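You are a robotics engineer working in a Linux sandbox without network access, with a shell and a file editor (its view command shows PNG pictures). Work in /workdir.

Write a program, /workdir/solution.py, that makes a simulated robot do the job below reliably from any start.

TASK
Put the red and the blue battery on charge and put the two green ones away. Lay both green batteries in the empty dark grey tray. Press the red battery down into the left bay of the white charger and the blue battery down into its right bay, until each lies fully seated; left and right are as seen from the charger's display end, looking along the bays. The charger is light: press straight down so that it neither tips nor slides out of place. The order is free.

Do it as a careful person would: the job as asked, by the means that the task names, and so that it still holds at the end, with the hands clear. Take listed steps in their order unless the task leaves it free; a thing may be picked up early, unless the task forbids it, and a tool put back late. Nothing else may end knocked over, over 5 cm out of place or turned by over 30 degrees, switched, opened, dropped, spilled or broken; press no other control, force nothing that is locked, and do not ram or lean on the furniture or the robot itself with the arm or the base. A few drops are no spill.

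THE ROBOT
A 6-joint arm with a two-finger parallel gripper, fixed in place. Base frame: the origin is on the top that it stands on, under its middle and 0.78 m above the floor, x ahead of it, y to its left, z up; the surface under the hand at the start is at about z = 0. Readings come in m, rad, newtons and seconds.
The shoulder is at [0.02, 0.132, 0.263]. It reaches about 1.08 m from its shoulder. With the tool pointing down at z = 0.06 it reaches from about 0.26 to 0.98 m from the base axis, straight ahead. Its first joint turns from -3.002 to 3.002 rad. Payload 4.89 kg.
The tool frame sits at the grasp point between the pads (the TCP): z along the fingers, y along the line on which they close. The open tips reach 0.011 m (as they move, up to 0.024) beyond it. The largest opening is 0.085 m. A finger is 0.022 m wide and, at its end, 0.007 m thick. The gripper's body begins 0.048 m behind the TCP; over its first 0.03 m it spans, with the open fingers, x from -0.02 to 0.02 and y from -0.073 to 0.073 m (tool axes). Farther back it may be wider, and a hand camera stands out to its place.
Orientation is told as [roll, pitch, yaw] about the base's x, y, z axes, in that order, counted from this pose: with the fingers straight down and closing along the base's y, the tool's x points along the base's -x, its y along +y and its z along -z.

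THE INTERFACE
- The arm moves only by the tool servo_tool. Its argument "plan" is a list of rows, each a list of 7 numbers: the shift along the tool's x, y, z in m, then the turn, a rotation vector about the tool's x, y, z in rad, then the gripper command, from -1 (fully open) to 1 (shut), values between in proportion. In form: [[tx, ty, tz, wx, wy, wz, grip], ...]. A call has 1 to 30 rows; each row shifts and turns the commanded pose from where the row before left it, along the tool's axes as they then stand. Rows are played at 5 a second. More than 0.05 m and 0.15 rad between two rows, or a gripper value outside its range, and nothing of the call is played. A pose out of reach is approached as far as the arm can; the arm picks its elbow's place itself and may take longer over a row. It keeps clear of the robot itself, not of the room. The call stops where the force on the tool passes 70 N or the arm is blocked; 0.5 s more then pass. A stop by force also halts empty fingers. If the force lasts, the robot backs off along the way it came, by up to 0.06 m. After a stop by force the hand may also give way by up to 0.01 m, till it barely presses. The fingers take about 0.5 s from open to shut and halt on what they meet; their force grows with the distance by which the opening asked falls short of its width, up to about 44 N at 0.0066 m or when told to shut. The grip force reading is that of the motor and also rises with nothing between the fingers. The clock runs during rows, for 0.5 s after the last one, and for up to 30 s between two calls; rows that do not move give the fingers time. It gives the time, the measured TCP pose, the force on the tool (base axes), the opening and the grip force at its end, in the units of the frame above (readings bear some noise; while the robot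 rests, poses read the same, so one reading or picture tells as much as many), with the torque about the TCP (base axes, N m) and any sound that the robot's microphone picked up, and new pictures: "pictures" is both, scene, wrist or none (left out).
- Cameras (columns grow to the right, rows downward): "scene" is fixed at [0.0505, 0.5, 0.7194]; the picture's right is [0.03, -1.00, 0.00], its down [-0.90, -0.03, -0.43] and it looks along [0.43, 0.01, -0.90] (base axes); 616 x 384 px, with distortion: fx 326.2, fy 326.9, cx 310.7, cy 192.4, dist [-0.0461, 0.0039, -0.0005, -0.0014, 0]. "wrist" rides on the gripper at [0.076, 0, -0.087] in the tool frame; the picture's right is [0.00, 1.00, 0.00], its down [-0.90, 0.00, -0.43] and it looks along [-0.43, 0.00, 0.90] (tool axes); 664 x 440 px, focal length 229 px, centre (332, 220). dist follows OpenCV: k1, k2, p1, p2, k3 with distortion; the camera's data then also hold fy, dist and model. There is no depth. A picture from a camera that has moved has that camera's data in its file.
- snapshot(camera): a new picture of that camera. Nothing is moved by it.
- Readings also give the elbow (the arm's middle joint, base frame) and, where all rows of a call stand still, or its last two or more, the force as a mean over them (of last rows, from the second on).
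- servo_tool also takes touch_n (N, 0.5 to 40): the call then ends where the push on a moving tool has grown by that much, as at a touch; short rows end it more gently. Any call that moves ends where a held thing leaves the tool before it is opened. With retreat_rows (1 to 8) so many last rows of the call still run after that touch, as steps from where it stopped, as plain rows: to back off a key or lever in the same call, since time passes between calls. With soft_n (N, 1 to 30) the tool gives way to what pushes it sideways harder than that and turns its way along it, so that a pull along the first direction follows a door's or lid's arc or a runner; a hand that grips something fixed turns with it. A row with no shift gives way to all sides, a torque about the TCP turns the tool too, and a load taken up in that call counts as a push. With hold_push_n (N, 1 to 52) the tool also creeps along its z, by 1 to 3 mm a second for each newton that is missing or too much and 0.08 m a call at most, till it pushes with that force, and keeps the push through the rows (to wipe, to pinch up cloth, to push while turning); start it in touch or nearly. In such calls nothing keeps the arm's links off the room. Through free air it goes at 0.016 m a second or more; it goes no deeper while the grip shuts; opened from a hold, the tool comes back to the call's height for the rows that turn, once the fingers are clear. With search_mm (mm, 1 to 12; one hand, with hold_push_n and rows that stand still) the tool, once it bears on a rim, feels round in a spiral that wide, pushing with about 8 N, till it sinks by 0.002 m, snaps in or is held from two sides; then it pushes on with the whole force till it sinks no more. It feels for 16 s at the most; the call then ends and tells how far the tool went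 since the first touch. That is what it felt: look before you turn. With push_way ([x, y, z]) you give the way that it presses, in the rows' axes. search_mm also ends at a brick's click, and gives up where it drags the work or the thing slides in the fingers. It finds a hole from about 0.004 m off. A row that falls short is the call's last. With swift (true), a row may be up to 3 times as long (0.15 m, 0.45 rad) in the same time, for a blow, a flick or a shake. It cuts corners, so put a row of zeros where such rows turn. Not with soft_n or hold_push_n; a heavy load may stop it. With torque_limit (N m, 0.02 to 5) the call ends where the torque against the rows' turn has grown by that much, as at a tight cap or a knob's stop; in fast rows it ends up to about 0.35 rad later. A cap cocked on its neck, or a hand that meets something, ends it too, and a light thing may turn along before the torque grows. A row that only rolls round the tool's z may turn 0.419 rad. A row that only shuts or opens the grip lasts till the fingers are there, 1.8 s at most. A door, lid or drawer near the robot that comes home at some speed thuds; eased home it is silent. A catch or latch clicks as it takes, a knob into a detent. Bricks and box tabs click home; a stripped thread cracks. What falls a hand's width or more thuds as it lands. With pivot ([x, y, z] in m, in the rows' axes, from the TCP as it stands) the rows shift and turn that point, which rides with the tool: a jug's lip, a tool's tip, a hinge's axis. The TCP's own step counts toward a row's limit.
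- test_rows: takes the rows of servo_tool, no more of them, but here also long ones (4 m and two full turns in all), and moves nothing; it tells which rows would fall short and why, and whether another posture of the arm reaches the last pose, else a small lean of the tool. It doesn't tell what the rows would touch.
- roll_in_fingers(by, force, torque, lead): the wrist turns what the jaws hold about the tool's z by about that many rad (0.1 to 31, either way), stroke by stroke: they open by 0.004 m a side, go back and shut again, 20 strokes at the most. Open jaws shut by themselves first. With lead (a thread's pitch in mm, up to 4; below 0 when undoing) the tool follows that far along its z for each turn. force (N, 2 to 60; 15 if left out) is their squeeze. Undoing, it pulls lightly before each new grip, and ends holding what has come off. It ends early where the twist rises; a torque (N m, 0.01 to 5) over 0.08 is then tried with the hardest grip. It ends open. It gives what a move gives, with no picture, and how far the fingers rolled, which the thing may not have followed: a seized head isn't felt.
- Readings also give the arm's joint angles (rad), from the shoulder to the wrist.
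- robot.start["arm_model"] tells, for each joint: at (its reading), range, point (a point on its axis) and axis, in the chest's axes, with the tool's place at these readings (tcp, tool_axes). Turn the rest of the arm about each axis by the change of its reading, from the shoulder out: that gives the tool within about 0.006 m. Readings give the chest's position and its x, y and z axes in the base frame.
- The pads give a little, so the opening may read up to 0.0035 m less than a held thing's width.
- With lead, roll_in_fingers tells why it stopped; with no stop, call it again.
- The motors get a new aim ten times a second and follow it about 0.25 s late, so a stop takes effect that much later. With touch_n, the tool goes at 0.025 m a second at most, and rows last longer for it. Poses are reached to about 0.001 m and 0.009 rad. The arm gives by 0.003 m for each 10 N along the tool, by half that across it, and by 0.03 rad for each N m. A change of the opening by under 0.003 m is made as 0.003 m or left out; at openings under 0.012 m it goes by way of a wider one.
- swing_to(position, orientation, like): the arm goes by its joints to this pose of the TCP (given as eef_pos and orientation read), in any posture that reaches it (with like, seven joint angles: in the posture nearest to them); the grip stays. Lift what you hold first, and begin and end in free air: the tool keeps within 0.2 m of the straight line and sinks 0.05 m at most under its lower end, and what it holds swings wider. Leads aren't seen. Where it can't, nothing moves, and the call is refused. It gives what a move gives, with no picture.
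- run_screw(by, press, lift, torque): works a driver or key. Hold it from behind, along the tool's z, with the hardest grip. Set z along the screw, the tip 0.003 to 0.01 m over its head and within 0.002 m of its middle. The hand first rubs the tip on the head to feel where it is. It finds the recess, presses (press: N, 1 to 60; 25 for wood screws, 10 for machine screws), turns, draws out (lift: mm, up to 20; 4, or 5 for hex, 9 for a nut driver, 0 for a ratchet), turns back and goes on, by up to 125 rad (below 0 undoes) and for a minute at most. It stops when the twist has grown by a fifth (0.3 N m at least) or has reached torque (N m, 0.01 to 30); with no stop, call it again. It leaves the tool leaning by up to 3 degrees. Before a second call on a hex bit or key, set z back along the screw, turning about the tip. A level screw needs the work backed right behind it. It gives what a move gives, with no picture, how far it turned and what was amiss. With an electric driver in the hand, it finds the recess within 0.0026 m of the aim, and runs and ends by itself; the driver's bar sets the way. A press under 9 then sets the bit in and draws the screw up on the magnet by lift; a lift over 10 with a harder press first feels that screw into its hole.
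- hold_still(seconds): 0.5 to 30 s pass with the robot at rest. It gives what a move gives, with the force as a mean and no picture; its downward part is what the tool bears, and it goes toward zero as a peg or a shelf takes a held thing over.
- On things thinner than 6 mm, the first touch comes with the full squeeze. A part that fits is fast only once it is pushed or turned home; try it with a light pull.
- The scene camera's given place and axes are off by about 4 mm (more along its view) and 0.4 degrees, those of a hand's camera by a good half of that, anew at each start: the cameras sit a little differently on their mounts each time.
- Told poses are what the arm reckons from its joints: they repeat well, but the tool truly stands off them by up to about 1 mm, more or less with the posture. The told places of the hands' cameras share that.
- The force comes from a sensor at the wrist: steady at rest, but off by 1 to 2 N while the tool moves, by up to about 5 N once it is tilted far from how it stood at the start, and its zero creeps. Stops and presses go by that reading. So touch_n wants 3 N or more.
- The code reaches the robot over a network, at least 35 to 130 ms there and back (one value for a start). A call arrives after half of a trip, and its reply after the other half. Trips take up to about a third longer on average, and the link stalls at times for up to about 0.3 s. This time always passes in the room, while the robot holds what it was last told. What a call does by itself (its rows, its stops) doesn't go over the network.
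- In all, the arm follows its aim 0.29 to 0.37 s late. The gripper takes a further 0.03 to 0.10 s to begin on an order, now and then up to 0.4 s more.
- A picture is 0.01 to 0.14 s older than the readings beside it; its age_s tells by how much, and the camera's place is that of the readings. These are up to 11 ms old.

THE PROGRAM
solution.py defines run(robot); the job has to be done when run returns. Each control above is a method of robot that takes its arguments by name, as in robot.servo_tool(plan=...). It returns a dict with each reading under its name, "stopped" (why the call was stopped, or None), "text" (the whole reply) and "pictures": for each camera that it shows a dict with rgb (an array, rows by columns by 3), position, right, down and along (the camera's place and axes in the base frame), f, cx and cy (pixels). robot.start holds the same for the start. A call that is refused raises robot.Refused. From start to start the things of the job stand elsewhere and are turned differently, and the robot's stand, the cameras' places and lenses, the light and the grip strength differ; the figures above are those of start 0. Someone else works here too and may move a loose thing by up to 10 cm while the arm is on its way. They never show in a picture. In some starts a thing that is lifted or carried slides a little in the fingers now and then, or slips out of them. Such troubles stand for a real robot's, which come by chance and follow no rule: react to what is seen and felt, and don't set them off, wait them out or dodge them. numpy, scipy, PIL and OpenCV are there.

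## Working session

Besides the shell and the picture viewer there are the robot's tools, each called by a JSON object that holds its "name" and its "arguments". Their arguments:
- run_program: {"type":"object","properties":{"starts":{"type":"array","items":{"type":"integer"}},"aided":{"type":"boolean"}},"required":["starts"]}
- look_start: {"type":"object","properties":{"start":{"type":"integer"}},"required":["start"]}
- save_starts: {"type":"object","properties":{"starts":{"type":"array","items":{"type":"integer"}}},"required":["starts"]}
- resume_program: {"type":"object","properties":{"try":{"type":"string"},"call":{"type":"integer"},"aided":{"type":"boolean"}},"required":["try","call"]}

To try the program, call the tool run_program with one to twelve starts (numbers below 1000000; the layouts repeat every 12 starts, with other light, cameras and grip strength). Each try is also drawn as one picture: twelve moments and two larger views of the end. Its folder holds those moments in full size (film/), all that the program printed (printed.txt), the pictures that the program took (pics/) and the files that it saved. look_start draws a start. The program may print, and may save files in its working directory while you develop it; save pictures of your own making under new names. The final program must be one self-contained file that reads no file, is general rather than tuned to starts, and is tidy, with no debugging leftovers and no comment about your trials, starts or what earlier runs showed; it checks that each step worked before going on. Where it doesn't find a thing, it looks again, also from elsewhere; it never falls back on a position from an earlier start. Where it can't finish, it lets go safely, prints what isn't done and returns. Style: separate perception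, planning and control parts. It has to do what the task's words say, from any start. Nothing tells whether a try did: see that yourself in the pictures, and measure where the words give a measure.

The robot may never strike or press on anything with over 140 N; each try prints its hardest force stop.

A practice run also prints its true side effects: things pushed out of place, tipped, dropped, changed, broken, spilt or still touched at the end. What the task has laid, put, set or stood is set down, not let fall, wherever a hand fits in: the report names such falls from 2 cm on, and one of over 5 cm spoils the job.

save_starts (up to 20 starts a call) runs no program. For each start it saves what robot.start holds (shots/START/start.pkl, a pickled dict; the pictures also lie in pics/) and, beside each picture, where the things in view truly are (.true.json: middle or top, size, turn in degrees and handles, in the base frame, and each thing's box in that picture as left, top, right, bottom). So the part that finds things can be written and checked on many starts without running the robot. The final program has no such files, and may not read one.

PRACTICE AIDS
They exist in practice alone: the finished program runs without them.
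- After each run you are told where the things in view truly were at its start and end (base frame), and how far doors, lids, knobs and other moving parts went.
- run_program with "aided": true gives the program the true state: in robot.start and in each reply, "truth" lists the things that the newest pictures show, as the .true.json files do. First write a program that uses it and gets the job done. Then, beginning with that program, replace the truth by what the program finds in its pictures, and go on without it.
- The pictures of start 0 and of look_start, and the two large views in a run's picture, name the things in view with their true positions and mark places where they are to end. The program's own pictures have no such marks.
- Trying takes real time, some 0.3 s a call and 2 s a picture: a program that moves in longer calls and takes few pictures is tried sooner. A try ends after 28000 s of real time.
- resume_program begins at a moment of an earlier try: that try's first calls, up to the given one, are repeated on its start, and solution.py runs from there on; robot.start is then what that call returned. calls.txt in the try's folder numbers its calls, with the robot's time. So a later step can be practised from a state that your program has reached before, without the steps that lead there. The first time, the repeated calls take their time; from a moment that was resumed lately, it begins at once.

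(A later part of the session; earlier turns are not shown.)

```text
truly, at the start (base frame, m): rechargeable battery middle [0.552, 0.617, 0.007], turned -5.0 degrees; battery tray top [0.767, 0.506, 0.003], turned -135.0 degrees; rechargeable battery middle [0.481, 0.574, 0.007], turned -12.0 degrees; aa battery middle [0.643, 0.458, 0.007], turned -178.0 degrees; left charger bay top [0.767, 0.362, 0.02], turned -135.0 degrees; aa battery middle [0.581, 0.388, 0.007], turned 146.0 degrees; right charger bay top [0.741, 0.337, 0.02], turned -135.0 degrees; cassette lid middle [0.485, 0.124, 0.052], turned to 0.0 degrees (shut 0.0, open 95.0); tape stop key middle [0.413, 0.174, 0.053], slid to -0.0 (shut 0.0, open 0.003); tape play key middle [0.434, 0.195, 0.053], slid to -0.0 (shut 0.0, open 0.003); tape forward key middle [0.392, 0.153, 0.053], slid to -0.0 (shut 0.0, open 0.003); tape rewind key middle [0.455, 0.216, 0.053], slid to -0.0 (shut 0.0, open 0.003); cassette recorder middle [0.495, 0.113, 0.025], turned -135.0 degrees; test key middle [0.312, 0.028, 0.043], slid to -0.0 (shut 0.0, open 0.002); cable tester middle [0.33, 0.016, 0.02], turned -122.0 degrees; orange memory stick middle [0.298, 0.108, 0.004], turned -173.0 degrees
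truly, at the end (base frame, m): rechargeable battery middle [0.776, 0.513, 0.01], turned 45.0 degrees; battery tray top [0.767, 0.506, 0.003], turned -135.0 degrees; rechargeable battery middle [0.644, 0.545, 0.007], turned 12.0 degrees; aa battery middle [0.768, 0.362, 0.027], turned 135.0 degrees; left charger bay top [0.767, 0.362, 0.02], turned -135.0 degrees; aa battery middle [0.741, 0.337, 0.027], turned 135.0 degrees; right charger bay top [0.741, 0.337, 0.02], turned -135.0 degrees; battery tray middle [0.767, 0.506, 0.007], turned -135.0 degrees; battery charger middle [0.743, 0.361, 0.014], turned -135.0 degrees; demo cassette middle [0.527, 0.308, 0.005], turned -122.0 degrees; drums cassette middle [0.62, 0.278, 0.005], turned -144.0 degrees; tape rewind key middle [0.455, 0.216, 0.053], slid to -0.0 (shut 0.0, open 0.003); studio mains switch middle [0.945, 0.413, 0.03], turned to 14.0 degrees (shut -14.0, open 14.0); choir cassette middle [0.631, 0.172, 0.005], turned -114.0 degrees; charger lead middle [0.952, 0.422, 0.003]; tape play key middle [0.434, 0.195, 0.053], slid to -0.0 (shut 0.0, open 0.003)
truly, parts that move: cassette lid turns from 0 (shut) to 95 (open) degrees: 0 at the start, 0 to 0 on the way, 0 at the end; tape stop key slides from 0 (shut) to 3 (open) mm: -0 at the start, -0 to -0 on the way, -0 at the end; tape play key slides from 0 (shut) to 3 (open) mm: -0 at the start, -0 to -0 on the way, -0 at the end; tape forward key slides from 0 (shut) to 3 (open) mm: -0 at the start, -0 to -0 on the way, -0 at the end; tape rewind key slides from 0 (shut) to 3 (open) mm: -0 at the start, -0 to -0 on the way, -0 at the end; test key slides from 0 (shut) to 2 (open) mm: -0 at the start, -0 to -0 on the way, -0 at the end; studio mains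 switch turns from -14 (shut) to 14 (open) degrees: 14 at the start, 14 to 14 on the way, 14 at the end; top pedestal drawer slides from 0 (shut) to 455 (open) mm: 0 at the start, 0 to 0 on the way, 0 at the end
, 0.5185, 0.0297] [-0.002, 0.0, -0.791] F [-0.1, 0.0, 0.6] op 0.0139 39.7 ['stopped in row 12: the force on the tool changed by as much as was asked; the commanded pose now lies on the r']
grip t 79.9 cmd [0.7797, 0.5187, 0.0297] [0.78, 0.5185, 0.0297] [-0.002, 0.0, -0.782] F [-0.1, -0.1, 0.3] op 0.0223 0.1 ['joint angles: [0.473, 1.26, 0.0, 0.625, 1.883, 1.571, 1.255]']
 t 81.2 cmd [0.7797, 0.5187, 0.07] [0.7801, 0.5188, 0.0701] [-0.002, 0.0, -0.782] F [-0.2, -0.1, -0.2] op 0.0223 0.1 []
 t 82.7 cmd [0.7797, 0.5187, 0.08] [0.78, 0.5185, 0.0801] [-0.002, 0.0, -0.782] F [-0.4, 0.0, -0.3] op 0.0852 0.1 []
tray t 83.8 cmd [0.767, 0.506, 0.09] [0.7679, 0.506, 0.0901] [-0.002, 0.0, -0.782] F [-0.2, -0.2, -0.3] op 0.0852 0.1 []
 t 84.7 cmd [0.767, 0.506, 0.08] [0.7677, 0.5063, 0.0797] [-0.002, 0.0, -0.782] F [-0.6, 0.0, 0.1] op 0.0852 0.2 []
look t 87.1 cmd [0.481, 0.574, 0.09] [0.4811, 0.5743, 0.0896] [-0.002, 0.0, -0.782] F [-0.1, -0.3, -0.1] op 0.0852 0.0 []
look2 t 89.7 cmd [0.4768, 0.5544, 0.06] [0.4774, 0.5544, 0.059] [-0.004, 0.002, -1.782] F [-0.3, -0.1, 0.1] op 0.0852 0.0 []
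 t 91.0 cmd [0.481, 0.574, 0.05] [0.4815, 0.5739, 0.0485] [-0.004, 0.0, -1.78] F [-0.5, -0.2, -0.1] op 0.0281 0.1 []
down t 92.8 cmd [0.481, 0.574, 0.027] [0.4815, 0.5736, 0.0268] [-0.004, 0.002, -1.78] F [0.0, 0.1, 0.3] op 0.0281 0.0 []
grasp t 94.0 cmd [0.481, 0.574, 0.027] [0.4816, 0.5736, 0.027] [-0.004, 0.002, -1.78] F [0.1, 0.2, 0.8] op 0.0139 39.6 ['joint angles: [0.747, 0.85, 0.0, 1.496, 2.346, 1.567, 2.527]']
      re [0.482, 0.574, 0.007] -12.0 2 | aa [0.768, 0.362, 0.027] 135.0 8 | aa [0.741, 0.337, 0.027] 135.0 4
lift t 95.3 cmd [0.481, 0.574, 0.068] [0.4815, 0.5739, 0.0679] [-0.004, 0.002, -1.78] F [-0.5, -0.3, -0.7] op 0.0137 39.2 []
trayhover t 97.3 cmd [0.7543, 0.4933, 0.06] [0.6463, 0.5258, 0.0621] [-0.007, 0.0, -1.178] F [-0.9, -0.2, 0.1] op 0.0 31.9 ['stopped in row 8: the held thing left the tool; the commanded pose is now the measured one']
      re [0.776, 0.513, 0.01] 45.0 55 | re [0.633, 0.542, 0.007] 12.0 12 | aa [0.768, 0.362, 0.027] 135.0 8 | aa [0.741, 0.337, 0.027] 135.0 4
LOST
tray t 99.0 cmd [0.767, 0.506, 0.09] [0.7681, 0.5063, 0.0879] [-0.005, 0.0, -1.18] F [-1.0, 0.0, -0.2] op 0.0 31.3 []
end t 100.7 cmd [0.6318, 0.4842, 0.2] [0.6332, 0.4849, 0.1986] [-0.002, -0.002, -1.18] F [-0.1, 0.1, -0.3] op 0.0 31.5 []
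      re [0.776, 0.513, 0.01] 45.0 55 | re [0.644, 0.545, 0.007] 12.0 74 | aa [0.768, 0.362, 0.027] 135.0 8 | aa [0.741, 0.337, 0.027] 135.0 4

start 11: the program ran to its end; ended at 111 s after 60 calls; force stops 0; side effects: none; picture: runs/005_start11/film.png
truly, at the start (base frame, m): rechargeable battery middle [0.014, 0.819, 0.007], turned 159.0 degrees; battery tray top [0.185, 0.85, 0.003], turned -90.0 degrees; rechargeable battery middle [0.02, 0.7, 0.007], turned -90.0 degrees; aa battery middle [0.138, 0.757, 0.007], turned -120.0 degrees; left charger bay top [0.286, 0.748, 0.02], turned -90.0 degrees; aa battery middle [0.13, 0.636, 0.007], turned 53.0 degrees; right charger bay top [0.286, 0.712, 0.02], turned -90.0 degrees; demo cassette middle [0.155, 0.54, 0.005], turned -77.0 degrees; tape rewind key middle [0.169, 0.425, 0.053], slid to -0.0 (shut 0.0, open 0.003); tape play key middle [0.169, 0.395, 0.053], slid to -0.0 (shut 0.0, open 0.003); tape stop key middle [0.169, 0.365, 0.053], slid to -0.0 (shut 0.0, open 0.003)
truly, at the end (base frame, m): rechargeable battery middle [0.185, 0.864, 0.01], turned 90.0 degrees; battery tray top [0.185, 0.85, 0.003], turned -90.0 degrees; rechargeable battery middle [-0.039, 0.663, 0.007], turned -89.0 degrees; aa battery middle [0.285, 0.748, 0.027], turned -180.0 degrees; left charger bay top [0.286, 0.749, 0.02], turned -90.0 degrees; aa battery middle [0.286, 0.714, 0.027], turned -180.0 degrees; right charger bay top [0.286, 0.713, 0.02], turned -90.0 degrees; battery tray middle [0.185, 0.85, 0.007], turned -90.0 degrees; battery charger middle [0.27, 0.731, 0.014], turned -90.0 degrees; drums cassette middle [0.242, 0.585, 0.005], turned -99.0 degrees; demo cassette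 middle [0.155, 0.54, 0.005], turned -77.0 degrees; studio mains switch middle [0.376, 0.91, 0.03], turned to 14.0 degrees (shut -14.0, open 14.0); charger lead middle [0.375, 0.922, 0.003]; tape rewind key middle [0.169, 0.425, 0.053], slid to -0.0 (shut 0.0, open 0.003); choir cassette middle [0.325, 0.518, 0.005], turned -69.0 degrees; tape play key middle [0.169, 0.395, 0.053], slid to -0.0 (shut 0.0, open 0.003)
truly, parts that move: tape rewind key slides from 0 (shut) to 3 (open) mm: -0 at the start, -0 to -0 on the way, -0 at the end; tape play key slides from 0 (shut) to 3 (open) mm: -0 at the start, -0 to -0 on the way, -0 at the end; tape stop key slides from 0 (shut) to 3 (open) mm: -0 at the start, -0 to -0 on the way, -0 at the end; studio mains switch turns from -14 (shut) to 14 (open) degrees: 14 at the start, 14 to 14 on the way, 14 at the end; cassette lid turns from 0 (shut) to 95 (open) degrees: 0 at the start, 0 to 0 on the way, 0 at the end; tape forward key slides from 0 (shut) to 3 (open) mm: -0 at the start, -0 to -0 on the way, -0 at the end
574, 1.279]']
 t 92.0 cmd [0.185, 0.868, 0.07] [0.1847, 0.8686, 0.0698] [0.0, -0.003, -0.004] F [-1.0, 0.1, 0.6] op 0.0224 0.0 []
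 t 93.5 cmd [0.185, 0.868, 0.08] [0.1847, 0.8686, 0.0802] [0.0, -0.003, -0.004] F [-0.3, 0.0, -0.9] op 0.0851 0.1 []
tray t 94.5 cmd [0.185, 0.85, 0.09] [0.1847, 0.851, 0.09] [0.0, -0.003, -0.004] F [-0.3, -0.3, 0.1] op 0.0851 0.1 []
 t 95.4 cmd [0.185, 0.85, 0.08] [0.1845, 0.8506, 0.0798] [-0.002, -0.003, -0.004] F [-1.1, 0.1, -0.2] op 0.0851 0.0 []
look t 97.5 cmd [0.02, 0.7, 0.09] [0.0197, 0.7006, 0.0905] [0.0, -0.003, -0.004] F [-0.1, 0.5, 0.3] op 0.0851 0.1 []
look2 t 98.6 cmd [0.04, 0.7, 0.06] [0.0398, 0.701, 0.0605] [0.0, -0.003, -0.004] F [-0.9, -0.3, -0.2] op 0.0851 0.0 []
MOVED {'name': 'rechargeable battery', 'centre': [0.02, 0.7, 0.007], 'size': [0.014, 0.05, 0.014], 'yaw': -90.0, 'tilt': 0, 'foot_top_z': [0.0, 0.014]} {'name': 'rechargeable battery', 'centre': [-0.019, 0.668, 0.007], 'size': [0.014, 0.05, 0.014], 'yaw': 91.0, 'tilt': 125, 'foot_top_z': [-0.003, 0.017]}
 t 100.7 cmd [-0.019, 0.668, 0.05] [-0.0193, 0.6683, 0.0509] [0.0, -0.003, -0.004] F [-1.3, 0.6, -0.2] op 0.028 0.0 []
down t 102.5 cmd [-0.019, 0.668, 0.027] [-0.0192, 0.669, 0.0371] [-0.002, -0.003, -0.004] F [0.0, 0.2, -0.1] op 0.028 0.5 ['stopped in row 6: the force on the tool changed by as much as was asked; the commanded pose now lies on the ro']
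grasp t 103.6 cmd [-0.019, 0.668, 0.0371] [-0.0192, 0.669, 0.0371] [0.0, -0.003, -0.004] F [-0.4, -0.4, 0.3] op 0.0 32.1 ['joint angles: [1.489, 0.77, 0.0, 1.63, 2.4, 1.574, 1.494]']
      re [0.185, 0.864, 0.01] 90.0 45 | re [-0.039, 0.662, 0.007] -89.0 51 | aa [0.285, 0.748, 0.027] -180.0 3 | aa [0.286, 0.714, 0.027] -180.0 2
lift t 104.9 cmd [-0.019, 0.668, 0.068] [-0.0193, 0.6683, 0.0682] [0.0, -0.003, -0.004] F [-0.2, -0.5, -0.4] op 0.0 32.1 []
trayhover t 107.9 cmd [0.185, 0.832, 0.06] [0.184, 0.832, 0.0598] [-0.002, -0.003, -0.004] F [-0.9, 0.3, -0.2] op 0.0 31.9 []
      re [0.185, 0.864, 0.01] 90.0 45 | re [-0.039, 0.663, 0.007] -89.0 45 | aa [0.285, 0.748, 0.027] -180.0 3 | aa [0.286, 0.714, 0.027] -180.0 2
LOST
tray t 109.0 cmd [0.185, 0.85, 0.09] [0.1838, 0.85, 0.09] [-0.002, -0.003, -0.004] F [-0.8, 0.1, -0.2] op 0.0 32.3 []
end t 110.5 cmd [0.1288, 0.7517, 0.2] [0.1284, 0.7517, 0.2004] [0.002, -0.003, -0.004] F [-0.4, 0.7, -0.4] op 0.0 31.7 []
      re [0.185, 0.864, 0.01] 90.0 45 | re [-0.039, 0.663, 0.007] -89.0 45 | aa [0.285, 0.748, 0.027] -180.0 3 | aa [0.286, 0.714, 0.027] -180.0 2
```

```bash
cd /workdir; python3 - <<'EOF'
import pickle,collections,re
C=collections.Counter();K=set()
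for r in ['003_start0']+[f'005_start{i}' for i in range(12)]:
    for n,(tag,l) in enumerate(pickle.load(open(f'runs/{r}/log.pkl','rb'))):
        K|=set(l)
        for x in l['text'].split('\n'):
            if not x.startswith(('time_s','eef','orient','force','torque','opening','gripper_f','joint','elbow','chest')):
                if 'changed by as much' in x: C[tag]+=1
                else: print(r,n,tag,x[:100])
print(C,K)
EOF
grep -h MOVED runs/005*/printed.txt | cut -c1-250
for i in 0 1 2 3 4 5 6 7 8 9 10 11; do echo == $i; grep -E "^touch" runs/005_start$i/printed.txt | cut -c1-125; done
```

```text
003_start0 3 grip mean force: [-0.03, -0.09, 0.53]
003_start0 8 grip mean force: [0.11, -0.5, 0.75]
003_start0 10 grip mean force: [-0.44, -0.52, 0.08]
003_start0 29 grip mean force: [-0.03, -0.43, 0.2]
003_start0 33 grip mean force: [-0.01, -0.3, 0.83]
003_start0 38 grip mean force: [0.22, -0.34, 0.65]
003_start0 40 grip mean force: [0.27, -0.48, -0.33]
003_start0 59 grip mean force: [0.0, -0.18, -0.31]
005_start0 11 grasp mean force: [-0.07, -0.26, 0.79]
005_start0 17 grip mean force: [0.06, -0.46, 0.57]
005_start0 19 laid mean force: [-0.01, -0.31, 0.17]
005_start0 25 grasp mean force: [-0.1, -0.61, 0.57]
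005_start0 31 grip mean force: [0.07, -0.78, 0.22]
005_start0 33 laid mean force: [0.0, -0.59, -0.31]
005_start0 41 grasp mean force: [-0.19, -0.58, 0.16]
005_start0 46 grip mean force: [0.08, -0.51, 0.59]
005_start0 55 grasp mean force: [-0.04, -0.29, 0.86]
005_start0 60 grip mean force: [0.17, -0.3, 0.76]
005_start1 11 grasp mean force: [-0.2, -0.22, 0.61]
005_start1 17 grip mean force: [-0.43, -0.18, 0.35]
005_start1 19 laid mean force: [-0.38, -0.06, -0.14]
005_start1 25 grasp mean force: [0.02, -0.22, 0.21]
005_start1 31 grip mean force: [-0.4, -0.29, 0.08]
005_start1 33 laid mean force: [-0.27, -0.33, -0.34]
005_start1 41 grasp mean force: [-0.09, -0.22, 0.09]
005_start1 46 grip mean force: [-0.27, 0.13, 0.21]
005_start1 55 grasp mean force: [0.03, -0.32, 0.15]
005_start1 60 grip mean force: [-0.32, -0.19, -0.05]
005_start2 11 grasp mean force: [0.52, 0.19, 0.27]
005_start2 17 grip mean force: [0.24, 0.38, 0.31]
005_start2 19 laid mean force: [0.42, -0.12, -0.09]
005_start2 25 grasp mean force: [0.68, -0.15, 0.38]
005_start2 31 grip mean force: [0.34, 0.35, 0.81]
005_start2 33 laid mean force: [0.22, 0.01, -0.23]
005_start2 41 grasp mean force: [0.38, 0.2, 0.81]
005_start2 46 grip mean force: [0.62, -0.41, 0.75]
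005_start2 55 grasp mean force: [0.11, -0.12, 0.82]
005_start2 60 grip mean force: [0.28, -0.28, 0.25]
005_start3 9 look2 mean force: [0.28, -0.24, 0.29]
005_start3 12 grasp mean force: [-0.16, 0.0, 0.44]
005_start3 18 grip mean force: [-0.24, -0.21, 0.47]
005_start3 20 laid mean force: [0.11, -0.24, -0.09]
005_start3 26 grasp mean force: [-0.08, -0.14, 0.52]
005_start3 32 grip mean force: [0.09, 0.27, 0.42]
005_start3 34 laid mean force: [0.15, 0.14, -0.26]
005_start3 42 grasp mean force: [-0.17, -0.02, 0.31]
005_start3 47 grip mean force: [-0.15, 0.1, 0.22]
005_start3 56 grasp mean force: [-0.01, 0.21, 0.51]
005_start3 61 grip mean force: [0.09, 0.05, 0.35]
005_start4 11 grasp mean force: [-0.23, -0.35, 0.48]
005_start4 17 grip mean force: [0.09, -0.19, 0.51]
005_start4 19 laid mean force: [-0.04, -0.97, -0.87]
005_start4 25 grasp mean force: [0.31, -0.75, -0.05]
005_start4 26 lift stopped in row 3: the held thing left the tool; the commanded pose is now the measured one
005_start4 36 grasp mean force: [0.47, -0.41, 0.45]
005_start4 41 grip mean force: [-0.05, -0.68, 0.09]
005_start4 50 grasp mean force: [0.3, -1.67, -0.21]
005_start4 55 grip mean force: [0.15, -0.78, -0.14]
005_start5 11 grasp mean force: [-0.15, 0.62, 1.28]
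005_start5 17 grip mean force: [0.1, 0.15, 0.7]
005_start5 19 laid mean force: [-0.34, 0.17, 0.05]
005_start5 25 grasp mean force: [0.01, -0.13, 0.94]
005_start5 31 grip mean force: [-0.12, 0.4, 0.89]
005_start5 33 laid mean force: [-0.15, 0.18, 0.58]
005_start5 41 grasp mean force: [-0.37, 0.4, 0.85]
005_start5 46 grip mean force: [-0.39, 0.22, 1.0]
005_start5 55 grasp mean force: [-0.78, 0.04, 0.98]
005_start5 60 grip mean force: [-0.26, -0.24, 0.91]
005_start6 11 grasp mean force: [-0.1, -0.31, 0.77]
005_start6 17 grip mean force: [0.13, -0.19, 0.93]
005_start6 19 laid mean force: [0.11, 0.12, -0.11]
005_start6 25 grasp mean force: [0.14, 0.22, 1.04]
005_start6 31 grip mean force: [0.13, -0.06, 0.87]
005_start6 33 laid mean force: [0.51, -0.05, -0.04]
005_start6 41 grasp mean force: [-0.29, 0.11, 1.18]
005_start6 43 trayhover stopped in row 6: the held thing left the tool; the commanded pose is now the measured one
005_start6 51 grasp mean force: [0.18, 0.11, 0.94]
005_start6 56 grip mean force: [0.01, -0.08, 1.0]
005_start7 11 grasp mean force: [0.81, -0.16, 0.48]
005_start7 17 grip mean force: [0.62, -0.08, 0.32]
005_start7 19 laid mean force: [0.61, -0.22, -0.11]
005_start7 25 grasp mean force: [0.76, -0.31, 0.38]
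005_start7 31 grip mean force: [0.3, -0.45, 0.11]
005_start7 33 laid mean force: [0.64, 0.23, -0.55]
005_start7 41 grasp mean force: [0.64, -0.11, 0.54]
005_start7 46 grip mean force: [0.32, 0.22, 0.24]
005_start7 55 grasp mean force: [0.79, 0.06, 0.34]
005_start7 60 grip mean force: [0.42, -0.67, 0.2]
005_start8 11 grasp mean force: [-0.63, 0.1, 0.63]
005_start8 17 grip mean force: [-0.25, -0.19, 0.81]
005_start8 19 laid mean force: [0.38, 0.28, -0.36]
005_start8 25 grasp mean force: [-0.13, 0.43, 0.02]
005_start8 31 grip mean force: [-0.39, 0.19, 0.76]
005_start8 33 laid mean force: [0.35, 0.52, -0.55]
005_start8 41 grasp mean force: [-0.6, 0.04, 0.86]
005_start8 46 grip mean force: [-0.1, 0.24, 0.24]
005_start8 55 grasp mean force: [0.45, 0.03, 0.03]
005_start8 57 trayhover stopped in row 7: the held thing left the tool; the commanded pose is now the measured one
005_start9 11 grasp mean force: [-0.06, 0.29, 0.47]
005_start9 17 grip mean force: [-0.17, -0.11, 0.8]
005_start9 19 laid mean force: [-0.14, 0.06, -0.22]
005_start9 25 grasp mean force: [0.19, 0.07, 0.86]
005_start9 31 grip mean force: [-0.05, -0.3, 0.5]
005_start9 33 laid mean force: [0.28, -0.18, -0.28]
005_start9 41 grasp mean force: [0.02, -0.26, 0.7]
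005_start9 46 grip mean force: [-0.1, 0.01, 0.94]
005_start9 55 grasp mean force: [-0.24, 0.04, 0.54]
005_start9 60 grip mean force: [-0.41, -0.18, 0.71]
005_start10 11 grasp mean force: [-0.26, -0.01, 0.31]
005_start10 17 grip mean force: [-0.22, 0.08, 0.36]
005_start10 19 laid mean force: [0.03, 0.06, -0.5]
005_start10 25 grasp mean force: [-0.4, -0.05, 0.35]
005_start10 31 grip mean force: [-0.51, -0.13, 0.55]
005_start10 33 laid mean force: [-0.29, -0.08, -0.23]
005_start10 41 grasp mean force: [-0.25, 0.17, 0.64]
005_start10 46 grip mean force: [-0.08, -0.04, 0.49]
005_start10 55 grasp mean force: [-0.02, 0.0, 0.6]
005_start10 57 trayhover stopped in row 8: the held thing left the tool; the commanded pose is now the measured one
005_start11 11 grasp mean force: [-0.49, 0.26, -0.06]
005_start11 17 grip mean force: [-0.46, -0.3, 0.28]
005_start11 19 laid mean force: [0.02, -0.06, -0.21]
005_start11 23 look2 mean force: [0.02, 0.55, -0.03]
005_start11 26 grasp mean force: [-0.7, -0.56, 0.55]
005_start11 32 grip mean force: [-0.13, -0.5, 0.18]
005_start11 34 laid mean force: [-0.25, 0.28, -0.74]
005_start11 42 grasp mean force: [-0.61, 0.19, 0.5]
005_start11 47 grip mean force: [-0.87, -0.39, 0.52]
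005_start11 56 grasp mean force: [-0.4, -0.08, 0.19]
Counter({'touch': 23, 'set': 20, 'down': 2, ' ->[0.286 0.748 0.04 ]': 1, ' ->[0.278 0.748 0.045]': 1, ' ->[0.285 0.712 0.04 ]': 1, ' ->[0.277 0.712 0.045]': 1}) {'mean force', 'elbow', 'gripper_force', "joints allow a turn about the tool's z of", 'stopped in row 10', 'stopped in row 9', 'force', 'stopped in row 3', 'opening', 'orientation', 'stopped in row 8', 'stopped in row 7', 'stopped in row 15', 'joint angles', 'stopped in row 13', 'pictures', 'torque', 'arm_model', 'chest axes', 'text', 'time_s', 'truth', 'stopped in row 11', 'chest position', 'stopped in row 16', 'stopped in row 6', 'stopped in row 12', 'eef_pos', 'stopped'}
MOVED {'name': 'rechargeable battery', 'centre': [0.02, 0.7, 0.007], 'size': [0.014, 0.05, 0.014], 'yaw': -90.0, 'tilt': 0, 'foot_top_z': [0.0, 0.014]} {'name': 'rechargeable battery', 'centre': [-0.019, 0.668, 0.007], 'size': [0.014, 0.05, 0.014], '
== 0
touch t 33.0 cmd [0.2848, 0.7478, 0.046] [0.2838, 0.748, 0.0523] [0.005, -0.004, 0.0] F [0.3, -0.6, 1.3] op 0.014 43.6 ['stop
touch t 60.8 cmd [0.286, 0.712, 0.046] [0.2853, 0.7125, 0.0524] [0.003, 0.0, 0.007] F [0.1, -0.6, 1.0] op 0.014 43.6 ['stoppe
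== 1
touch t 36.7 cmd [0.731, 0.327, 0.046] [0.7307, 0.3279, 0.0554] [0.004, -0.003, -0.781] F [-0.2, -0.4, 1.2] op 0.0141 43.6 ['
touch t 65.9 cmd [0.706, 0.301, 0.046] [0.7053, 0.3019, 0.0521] [0.0, -0.005, -0.78] F [-0.3, -0.3, 0.6] op 0.0141 43.8 ['sto
== 2
touch t 32.5 cmd [0.731, 0.327, 0.046] [0.7313, 0.3271, 0.0538] [0.002, -0.005, -0.782] F [0.3, 0.4, 0.5] op 0.014 26.7 ['sto
touch t 54.3 cmd [0.706, 0.301, 0.046] [0.7066, 0.3012, 0.0535] [0.001, -0.003, -0.782] F [0.2, 0.1, 1.4] op 0.014 26.5 ['sto
== 3
touch t 42.7 cmd [0.767, 0.3604, 0.046] [0.7681, 0.3599, 0.0532] [0.002, -0.002, -0.784] F [-0.2, 0.0, 0.9] op 0.014 42.6 ['s
touch t 72.3 cmd [0.741, 0.337, 0.046] [0.7427, 0.3364, 0.0555] [0.002, -0.002, -0.78] F [0.1, 0.4, 1.3] op 0.014 42.9 ['stop
== 4
touch t 40.7 cmd [0.731, 0.327, 0.046] [0.7316, 0.3259, 0.0547] [0.0, 0.002, -0.782] F [0.2, -0.2, 0.9] op 0.014 38.7 ['stopp
== 5
touch t 34.9 cmd [0.286, 0.748, 0.046] [0.2865, 0.7484, 0.0524] [0.004, -0.004, -0.002] F [0.3, 0.3, 0.9] op 0.0139 34.5 ['st
touch t 62.5 cmd [0.286, 0.712, 0.046] [0.287, 0.7129, 0.0526] [-0.001, 0.002, 0.004] F [-0.1, 0.4, 1.2] op 0.0139 34.9 ['sto
== 6
touch t 37.2 cmd [0.696, 0.291, 0.046] [0.6965, 0.2901, 0.0523] [-0.002, 0.002, -0.78] F [-0.1, 0.2, 1.2] op 0.0139 25.4 ['st
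touch t 67.0 cmd [0.67, 0.266, 0.046] [0.6706, 0.2656, 0.0522] [0.0, -0.003, -0.782] F [-0.1, -0.3, 1.0] op 0.0139 26.0 ['sto
== 7
touch t 35.3 cmd [0.286, 0.748, 0.046] [0.2867, 0.748, 0.0523] [0.002, 0.003, 0.004] F [0.6, -0.3, 0.5] op 0.014 38.9 ['stopp
touch t 62.8 cmd [0.286, 0.712, 0.046] [0.2864, 0.7124, 0.0522] [0.0, 0.0, 0.0] F [0.3, -0.1, 0.4] op 0.014 38.7 ['stopped in
== 8
touch t 33.5 cmd [0.286, 0.698, 0.046] [0.2855, 0.6987, 0.0526] [-0.002, -0.002, 0.0] F [-0.2, -0.5, 1.0] op 0.014 42.4 ['sto
touch t 55.6 cmd [0.286, 0.662, 0.046] [0.2859, 0.6624, 0.0526] [0.003, -0.004, 0.0] F [0.3, 0.5, 1.3] op 0.014 42.5 ['stoppe
== 9
touch t 33.8 cmd [0.731, 0.327, 0.046] [0.7318, 0.3277, 0.0522] [-0.005, -0.002, -0.783] F [-0.1, -0.3, 1.4] op 0.0139 39.9 [
touch t 57.0 cmd [0.706, 0.302, 0.046] [0.7065, 0.3026, 0.0525] [0.002, 0.003, -0.785] F [0.0, -0.4, 1.1] op 0.0139 39.8 ['st
== 10
touch t 33.1 cmd [0.767, 0.362, 0.046] [0.7671, 0.3617, 0.0519] [-0.002, -0.002, -0.782] F [-0.1, 0.2, 0.7] op 0.0139 39.8 ['
touch t 54.3 cmd [0.741, 0.337, 0.046] [0.7411, 0.3372, 0.052] [-0.002, 0.0, -0.782] F [-0.3, -0.1, 0.8] op 0.0139 39.7 ['sto
== 11
touch t 34.0 cmd [0.286, 0.748, 0.046] [0.2861, 0.7487, 0.0521] [-0.004, 0.0, 0.0] F [-0.4, -0.2, 0.2] op 0.0141 41.7 ['stopp
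touch t 65.9 cmd [0.286, 0.713, 0.046] [0.2855, 0.7136, 0.0522] [-0.002, -0.003, 0.004] F [-0.3, 0.1, 0.7] op 0.0141 41.7 ['s
```

```bash
cd /workdir; cat > data.py <<'EOF'
import pickle,numpy as np,cv2,functools
@functools.lru_cache(None)
def L(r): return pickle.load(open(f'runs/{r}/log.pkl','rb'))
def shots(r,tags): return [l for t,l in L(r) if t in tags and 'wrist' in l.get('pictures',{})]
def grid(ims,cols,out,sc=1):
    ims=[cv2.resize(i,None,fx=sc,fy=sc,interpolation=cv2.INTER_CUBIC) if sc!=1 else i for i in ims]
    H=max(i.shape[0] for i in ims);W=max(i.shape[1] for i in ims)
    ims=[cv2.copyMakeBorder(i,0,H-i.shape[0],0,W-i.shape[1],0) for i in ims]
    while len(ims)%cols: ims.append(ims[0]*0)
    cv2.imwrite(out,np.vstack([np.hstack(ims[j:j+cols]) for j in range(0,len(ims),cols)])[:,:,::-1])
EOF
python3 - <<'EOF'
from data import *
ims=[]
for tag,k,box in(('look2',0,(130,240)),('look2',1,(130,240)),('look2',2,(130,240)),('hover2',0,(200,315)),('hover2',-1,(200,315)),('laid',-1,(180,295))):
    for i in range(12):
        im=shots(f'005_start{i}',[tag])[k]['pictures']['wrist']['rgb']
        ims.append(im[box[0]:box[1],300:364].copy())
grid(ims,12,'v/a.png',2.5)
EOF
```

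```text
(no output)
```

View /workdir/v/a.png

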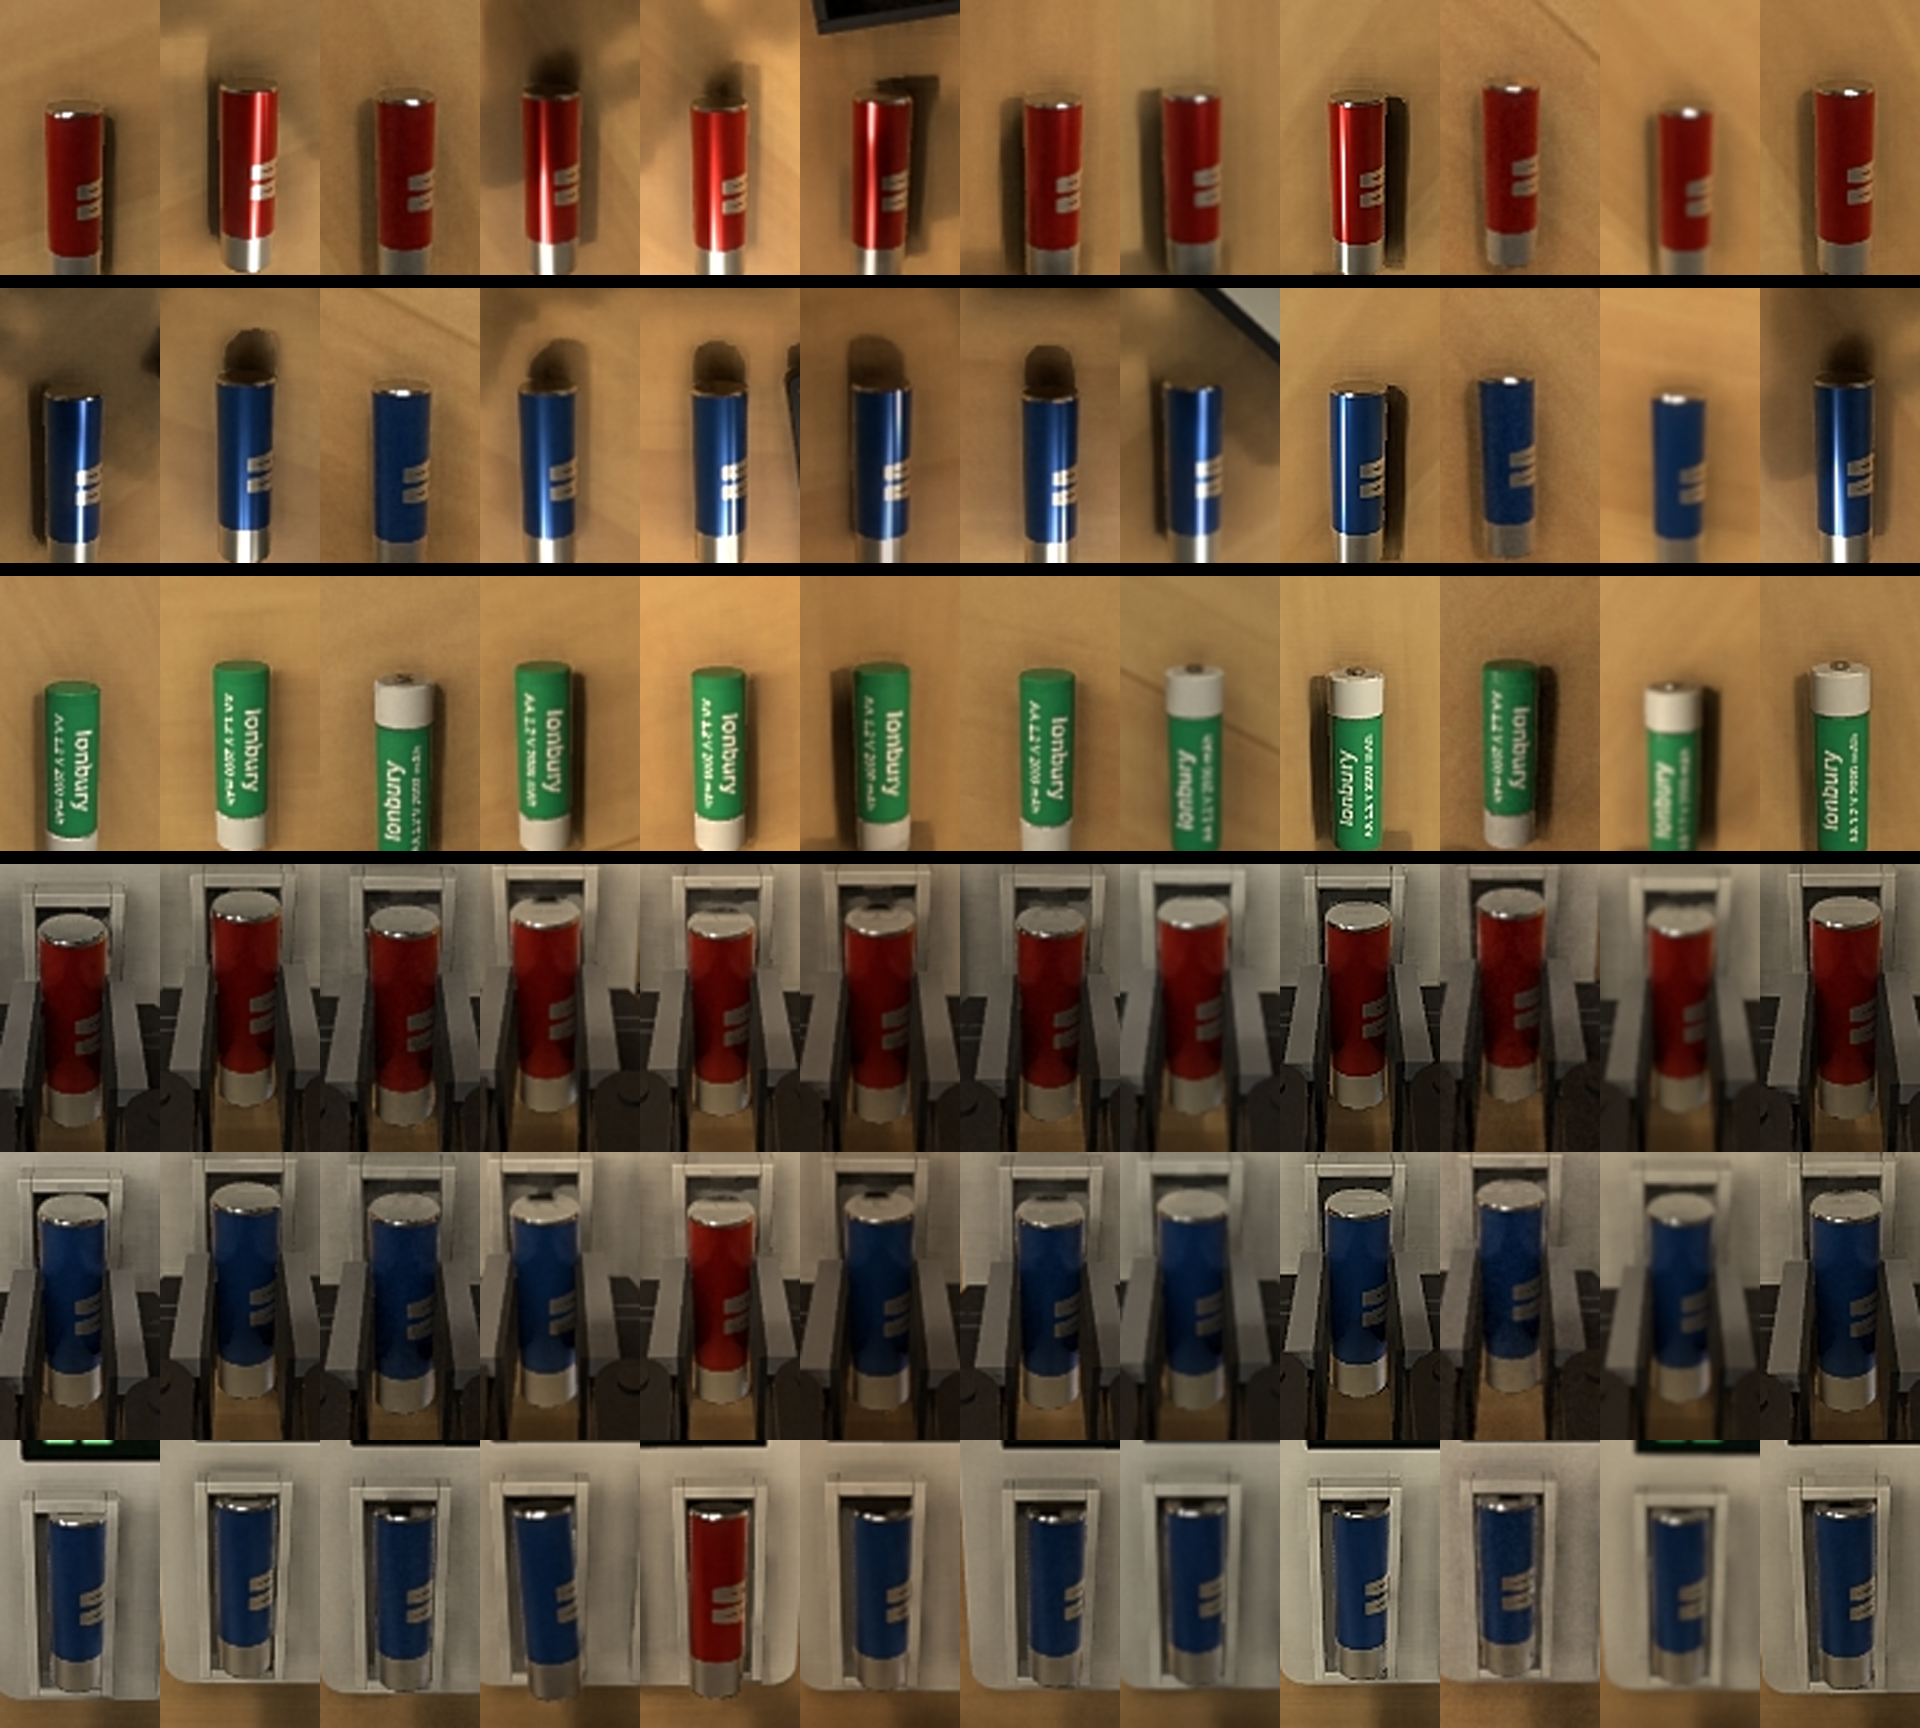

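```bash
cd /workdir; python3 - <<'EOF'
from data import *
for i in range(12):
    s=''
    for tag,l in L(f'005_start{i}'):
        if tag in('grasp','hover','touch','trayhover') and 'truth' in l:
            p=np.array(l['eef_pos']);y=l['orientation'][2]
            b=min([t for t in l['truth'] if t['name'].endswith('battery')],key=lambda t:np.linalg.norm(t['centre']-p))
            d=(b['centre']-p)*1000
            s+=(' || z%.1f'%(p[2]*1000) if tag=='grasp' else '')+' (%.0f %.1f t%d)'%(d[0]*np.cos(y)+d[1]*np.sin(y),d[2],b['tilt'])
    print(i,s)
EOF
cat > view0.py <<'EOF'
import numpy as np,cv2
from scipy.spatial.transform import Rotation
from data import *
def proj(c,P):
    q=(P-c['position'])@np.array([c['right'],c['down'],c['along']]).T
    return q[...,:2]/q[...,2:]*c['f']+[c['cx'],c['cy']]
ims=[]
for i in (0,3,5,8,9,10):
  for l in shots(f'005_start{i}',['cal']):
    c=l['pictures']['wrist']; t=[t for t in l['truth'] if t['name']=='battery charger'][0]
    y=np.radians(t['yaw']+90); u=np.array([np.cos(y),np.sin(y),0]); v=np.array([-u[1],u[0],0])
    a,b=np.meshgrid(np.arange(-.065,.065,.0004),np.arange(-.05,.05,.0004))
    P=np.array(t['centre'])*[1,1,0]+a[...,None]*u-b[...,None]*v+[0,0,.02]
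    ims.append(cv2.remap(c['rgb'],proj(c,P).astype('f4'),None,cv2.INTER_CUBIC))
grid(ims,6,'v/a.png')
EOF
python3 view0.py
```

```text
0  || z27.8 (1 -20.8 t0) (1 -20.4 t0) (1 -20.3 t0) || z27.0 (-1 -20.0 t1) (-0 -21.8 t1) (-0 -21.4 t1) || z27.1 (0 -20.1 t2) (2 -19.4 t2) || z27.0 (1 -20.0 t2) (2 -20.7 t6)
1  || z27.6 (-1 -20.6 t1) (-1 -20.5 t1) (-1 -20.4 t1) || z26.9 (-1 -19.9 t1) (0 -19.4 t2) (0 -20.1 t2) || z27.4 (-0 -20.4 t2) (0 -20.6 t2) || z27.6 (0 -20.6 t2) (-0 -20.7 t3)
2  || z28.1 (-0 -21.1 t1) (1 -20.1 t0) (1 -20.8 t0) || z27.2 (0 -20.2 t1) (-0 -19.6 t0) (0 -19.5 t0) || z26.4 (0 -19.4 t1) (1 -19.8 t1) || z26.5 (-0 -19.5 t3) (-0 -19.9 t2)
3  || z27.8 (0 -20.8 t1) (-2 -20.3 t1) (-2 -20.2 t1) || z27.6 (2 -20.6 t1) (0 -20.1 t1) (-0 -20.5 t1) || z27.5 (-2 -20.5 t2) (-1 -20.5 t2) || z26.6 (-0 -19.6 t2) (-2 -19.3 t2)
4  || z26.8 (1 -19.8 t1) (1 -19.5 t1) (1 -19.7 t1) || z32.6 (1 -25.6 t0) (-1 -34.1 t16) || z27.0 (-1 -20.0 t2) (-1 -20.1 t2) || z28.4 (-0 -21.4 t2) (-1 -21.7 t2)
5  || z28.0 (1 -21.0 t2) (1 -20.6 t2) (1 -20.4 t2) || z27.6 (1 -20.6 t2) (1 -20.7 t2) (1 -20.6 t2) || z27.0 (-1 -20.0 t3) (0 -20.2 t3) || z27.2 (1 -20.2 t2) (2 -20.3 t2)
6  || z27.0 (-1 -20.0 t2) (-0 -19.2 t0) (-0 -19.3 t0) || z27.2 (1 -20.2 t1) (0 -19.8 t1) (1 -20.2 t1) || z26.8 (-1 -19.8 t0) (-54 -56.6 t109) || z27.7 (0 -20.7 t2) (0 -20.9 t2)
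7  || z27.8 (-0 -20.8 t0) (-1 -20.7 t0) (-1 -20.3 t0) || z26.4 (0 -19.4 t1) (-1 -18.7 t0) (-0 -18.2 t0) || z27.1 (-1 -20.1 t0) (-1 -19.6 t0) || z26.8 (1 -19.8 t2) (-0 -19.5 t2)
8  || z27.5 (1 -20.5 t1) (0 -20.1 t1) (1 -20.6 t1) || z27.2 (1 -20.2 t0) (0 -19.9 t0) (0 -20.6 t0) || z27.7 (-0 -20.7 t2) (-0 -20.4 t2) || z26.9 (-0 -19.9 t2) (-38 -55.3 t19)
9  || z27.9 (-0 -20.9 t1) (-1 -20.8 t1) (-1 -20.2 t1) || z27.3 (-1 -20.3 t2) (-1 -20.1 t2) (0 -20.5 t2) || z27.0 (0 -20.0 t2) (0 -19.9 t2) || z27.3 (-1 -20.3 t1) (-0 -20.7 t1)
10  || z28.0 (-1 -21.0 t2) (0 -20.4 t2) (0 -20.9 t2) || z27.3 (-0 -20.3 t1) (-0 -19.4 t1) (0 -20.0 t1) || z26.8 (1 -19.8 t3) (1 -19.6 t3) || z27.0 (-0 -20.0 t2) (-20 -55.1 t12)
11  || z28.2 (-0 -21.2 t1) (-0 -20.7 t1) (-1 -21.1 t1) || z27.5 (1 -20.5 t1) (0 -20.2 t1) (1 -20.2 t1) || z27.2 (-1 -20.2 t3) (-0 -20.6 t3) || z37.1 (-20 -30.1 t51) (1 -49.8 t45)
```

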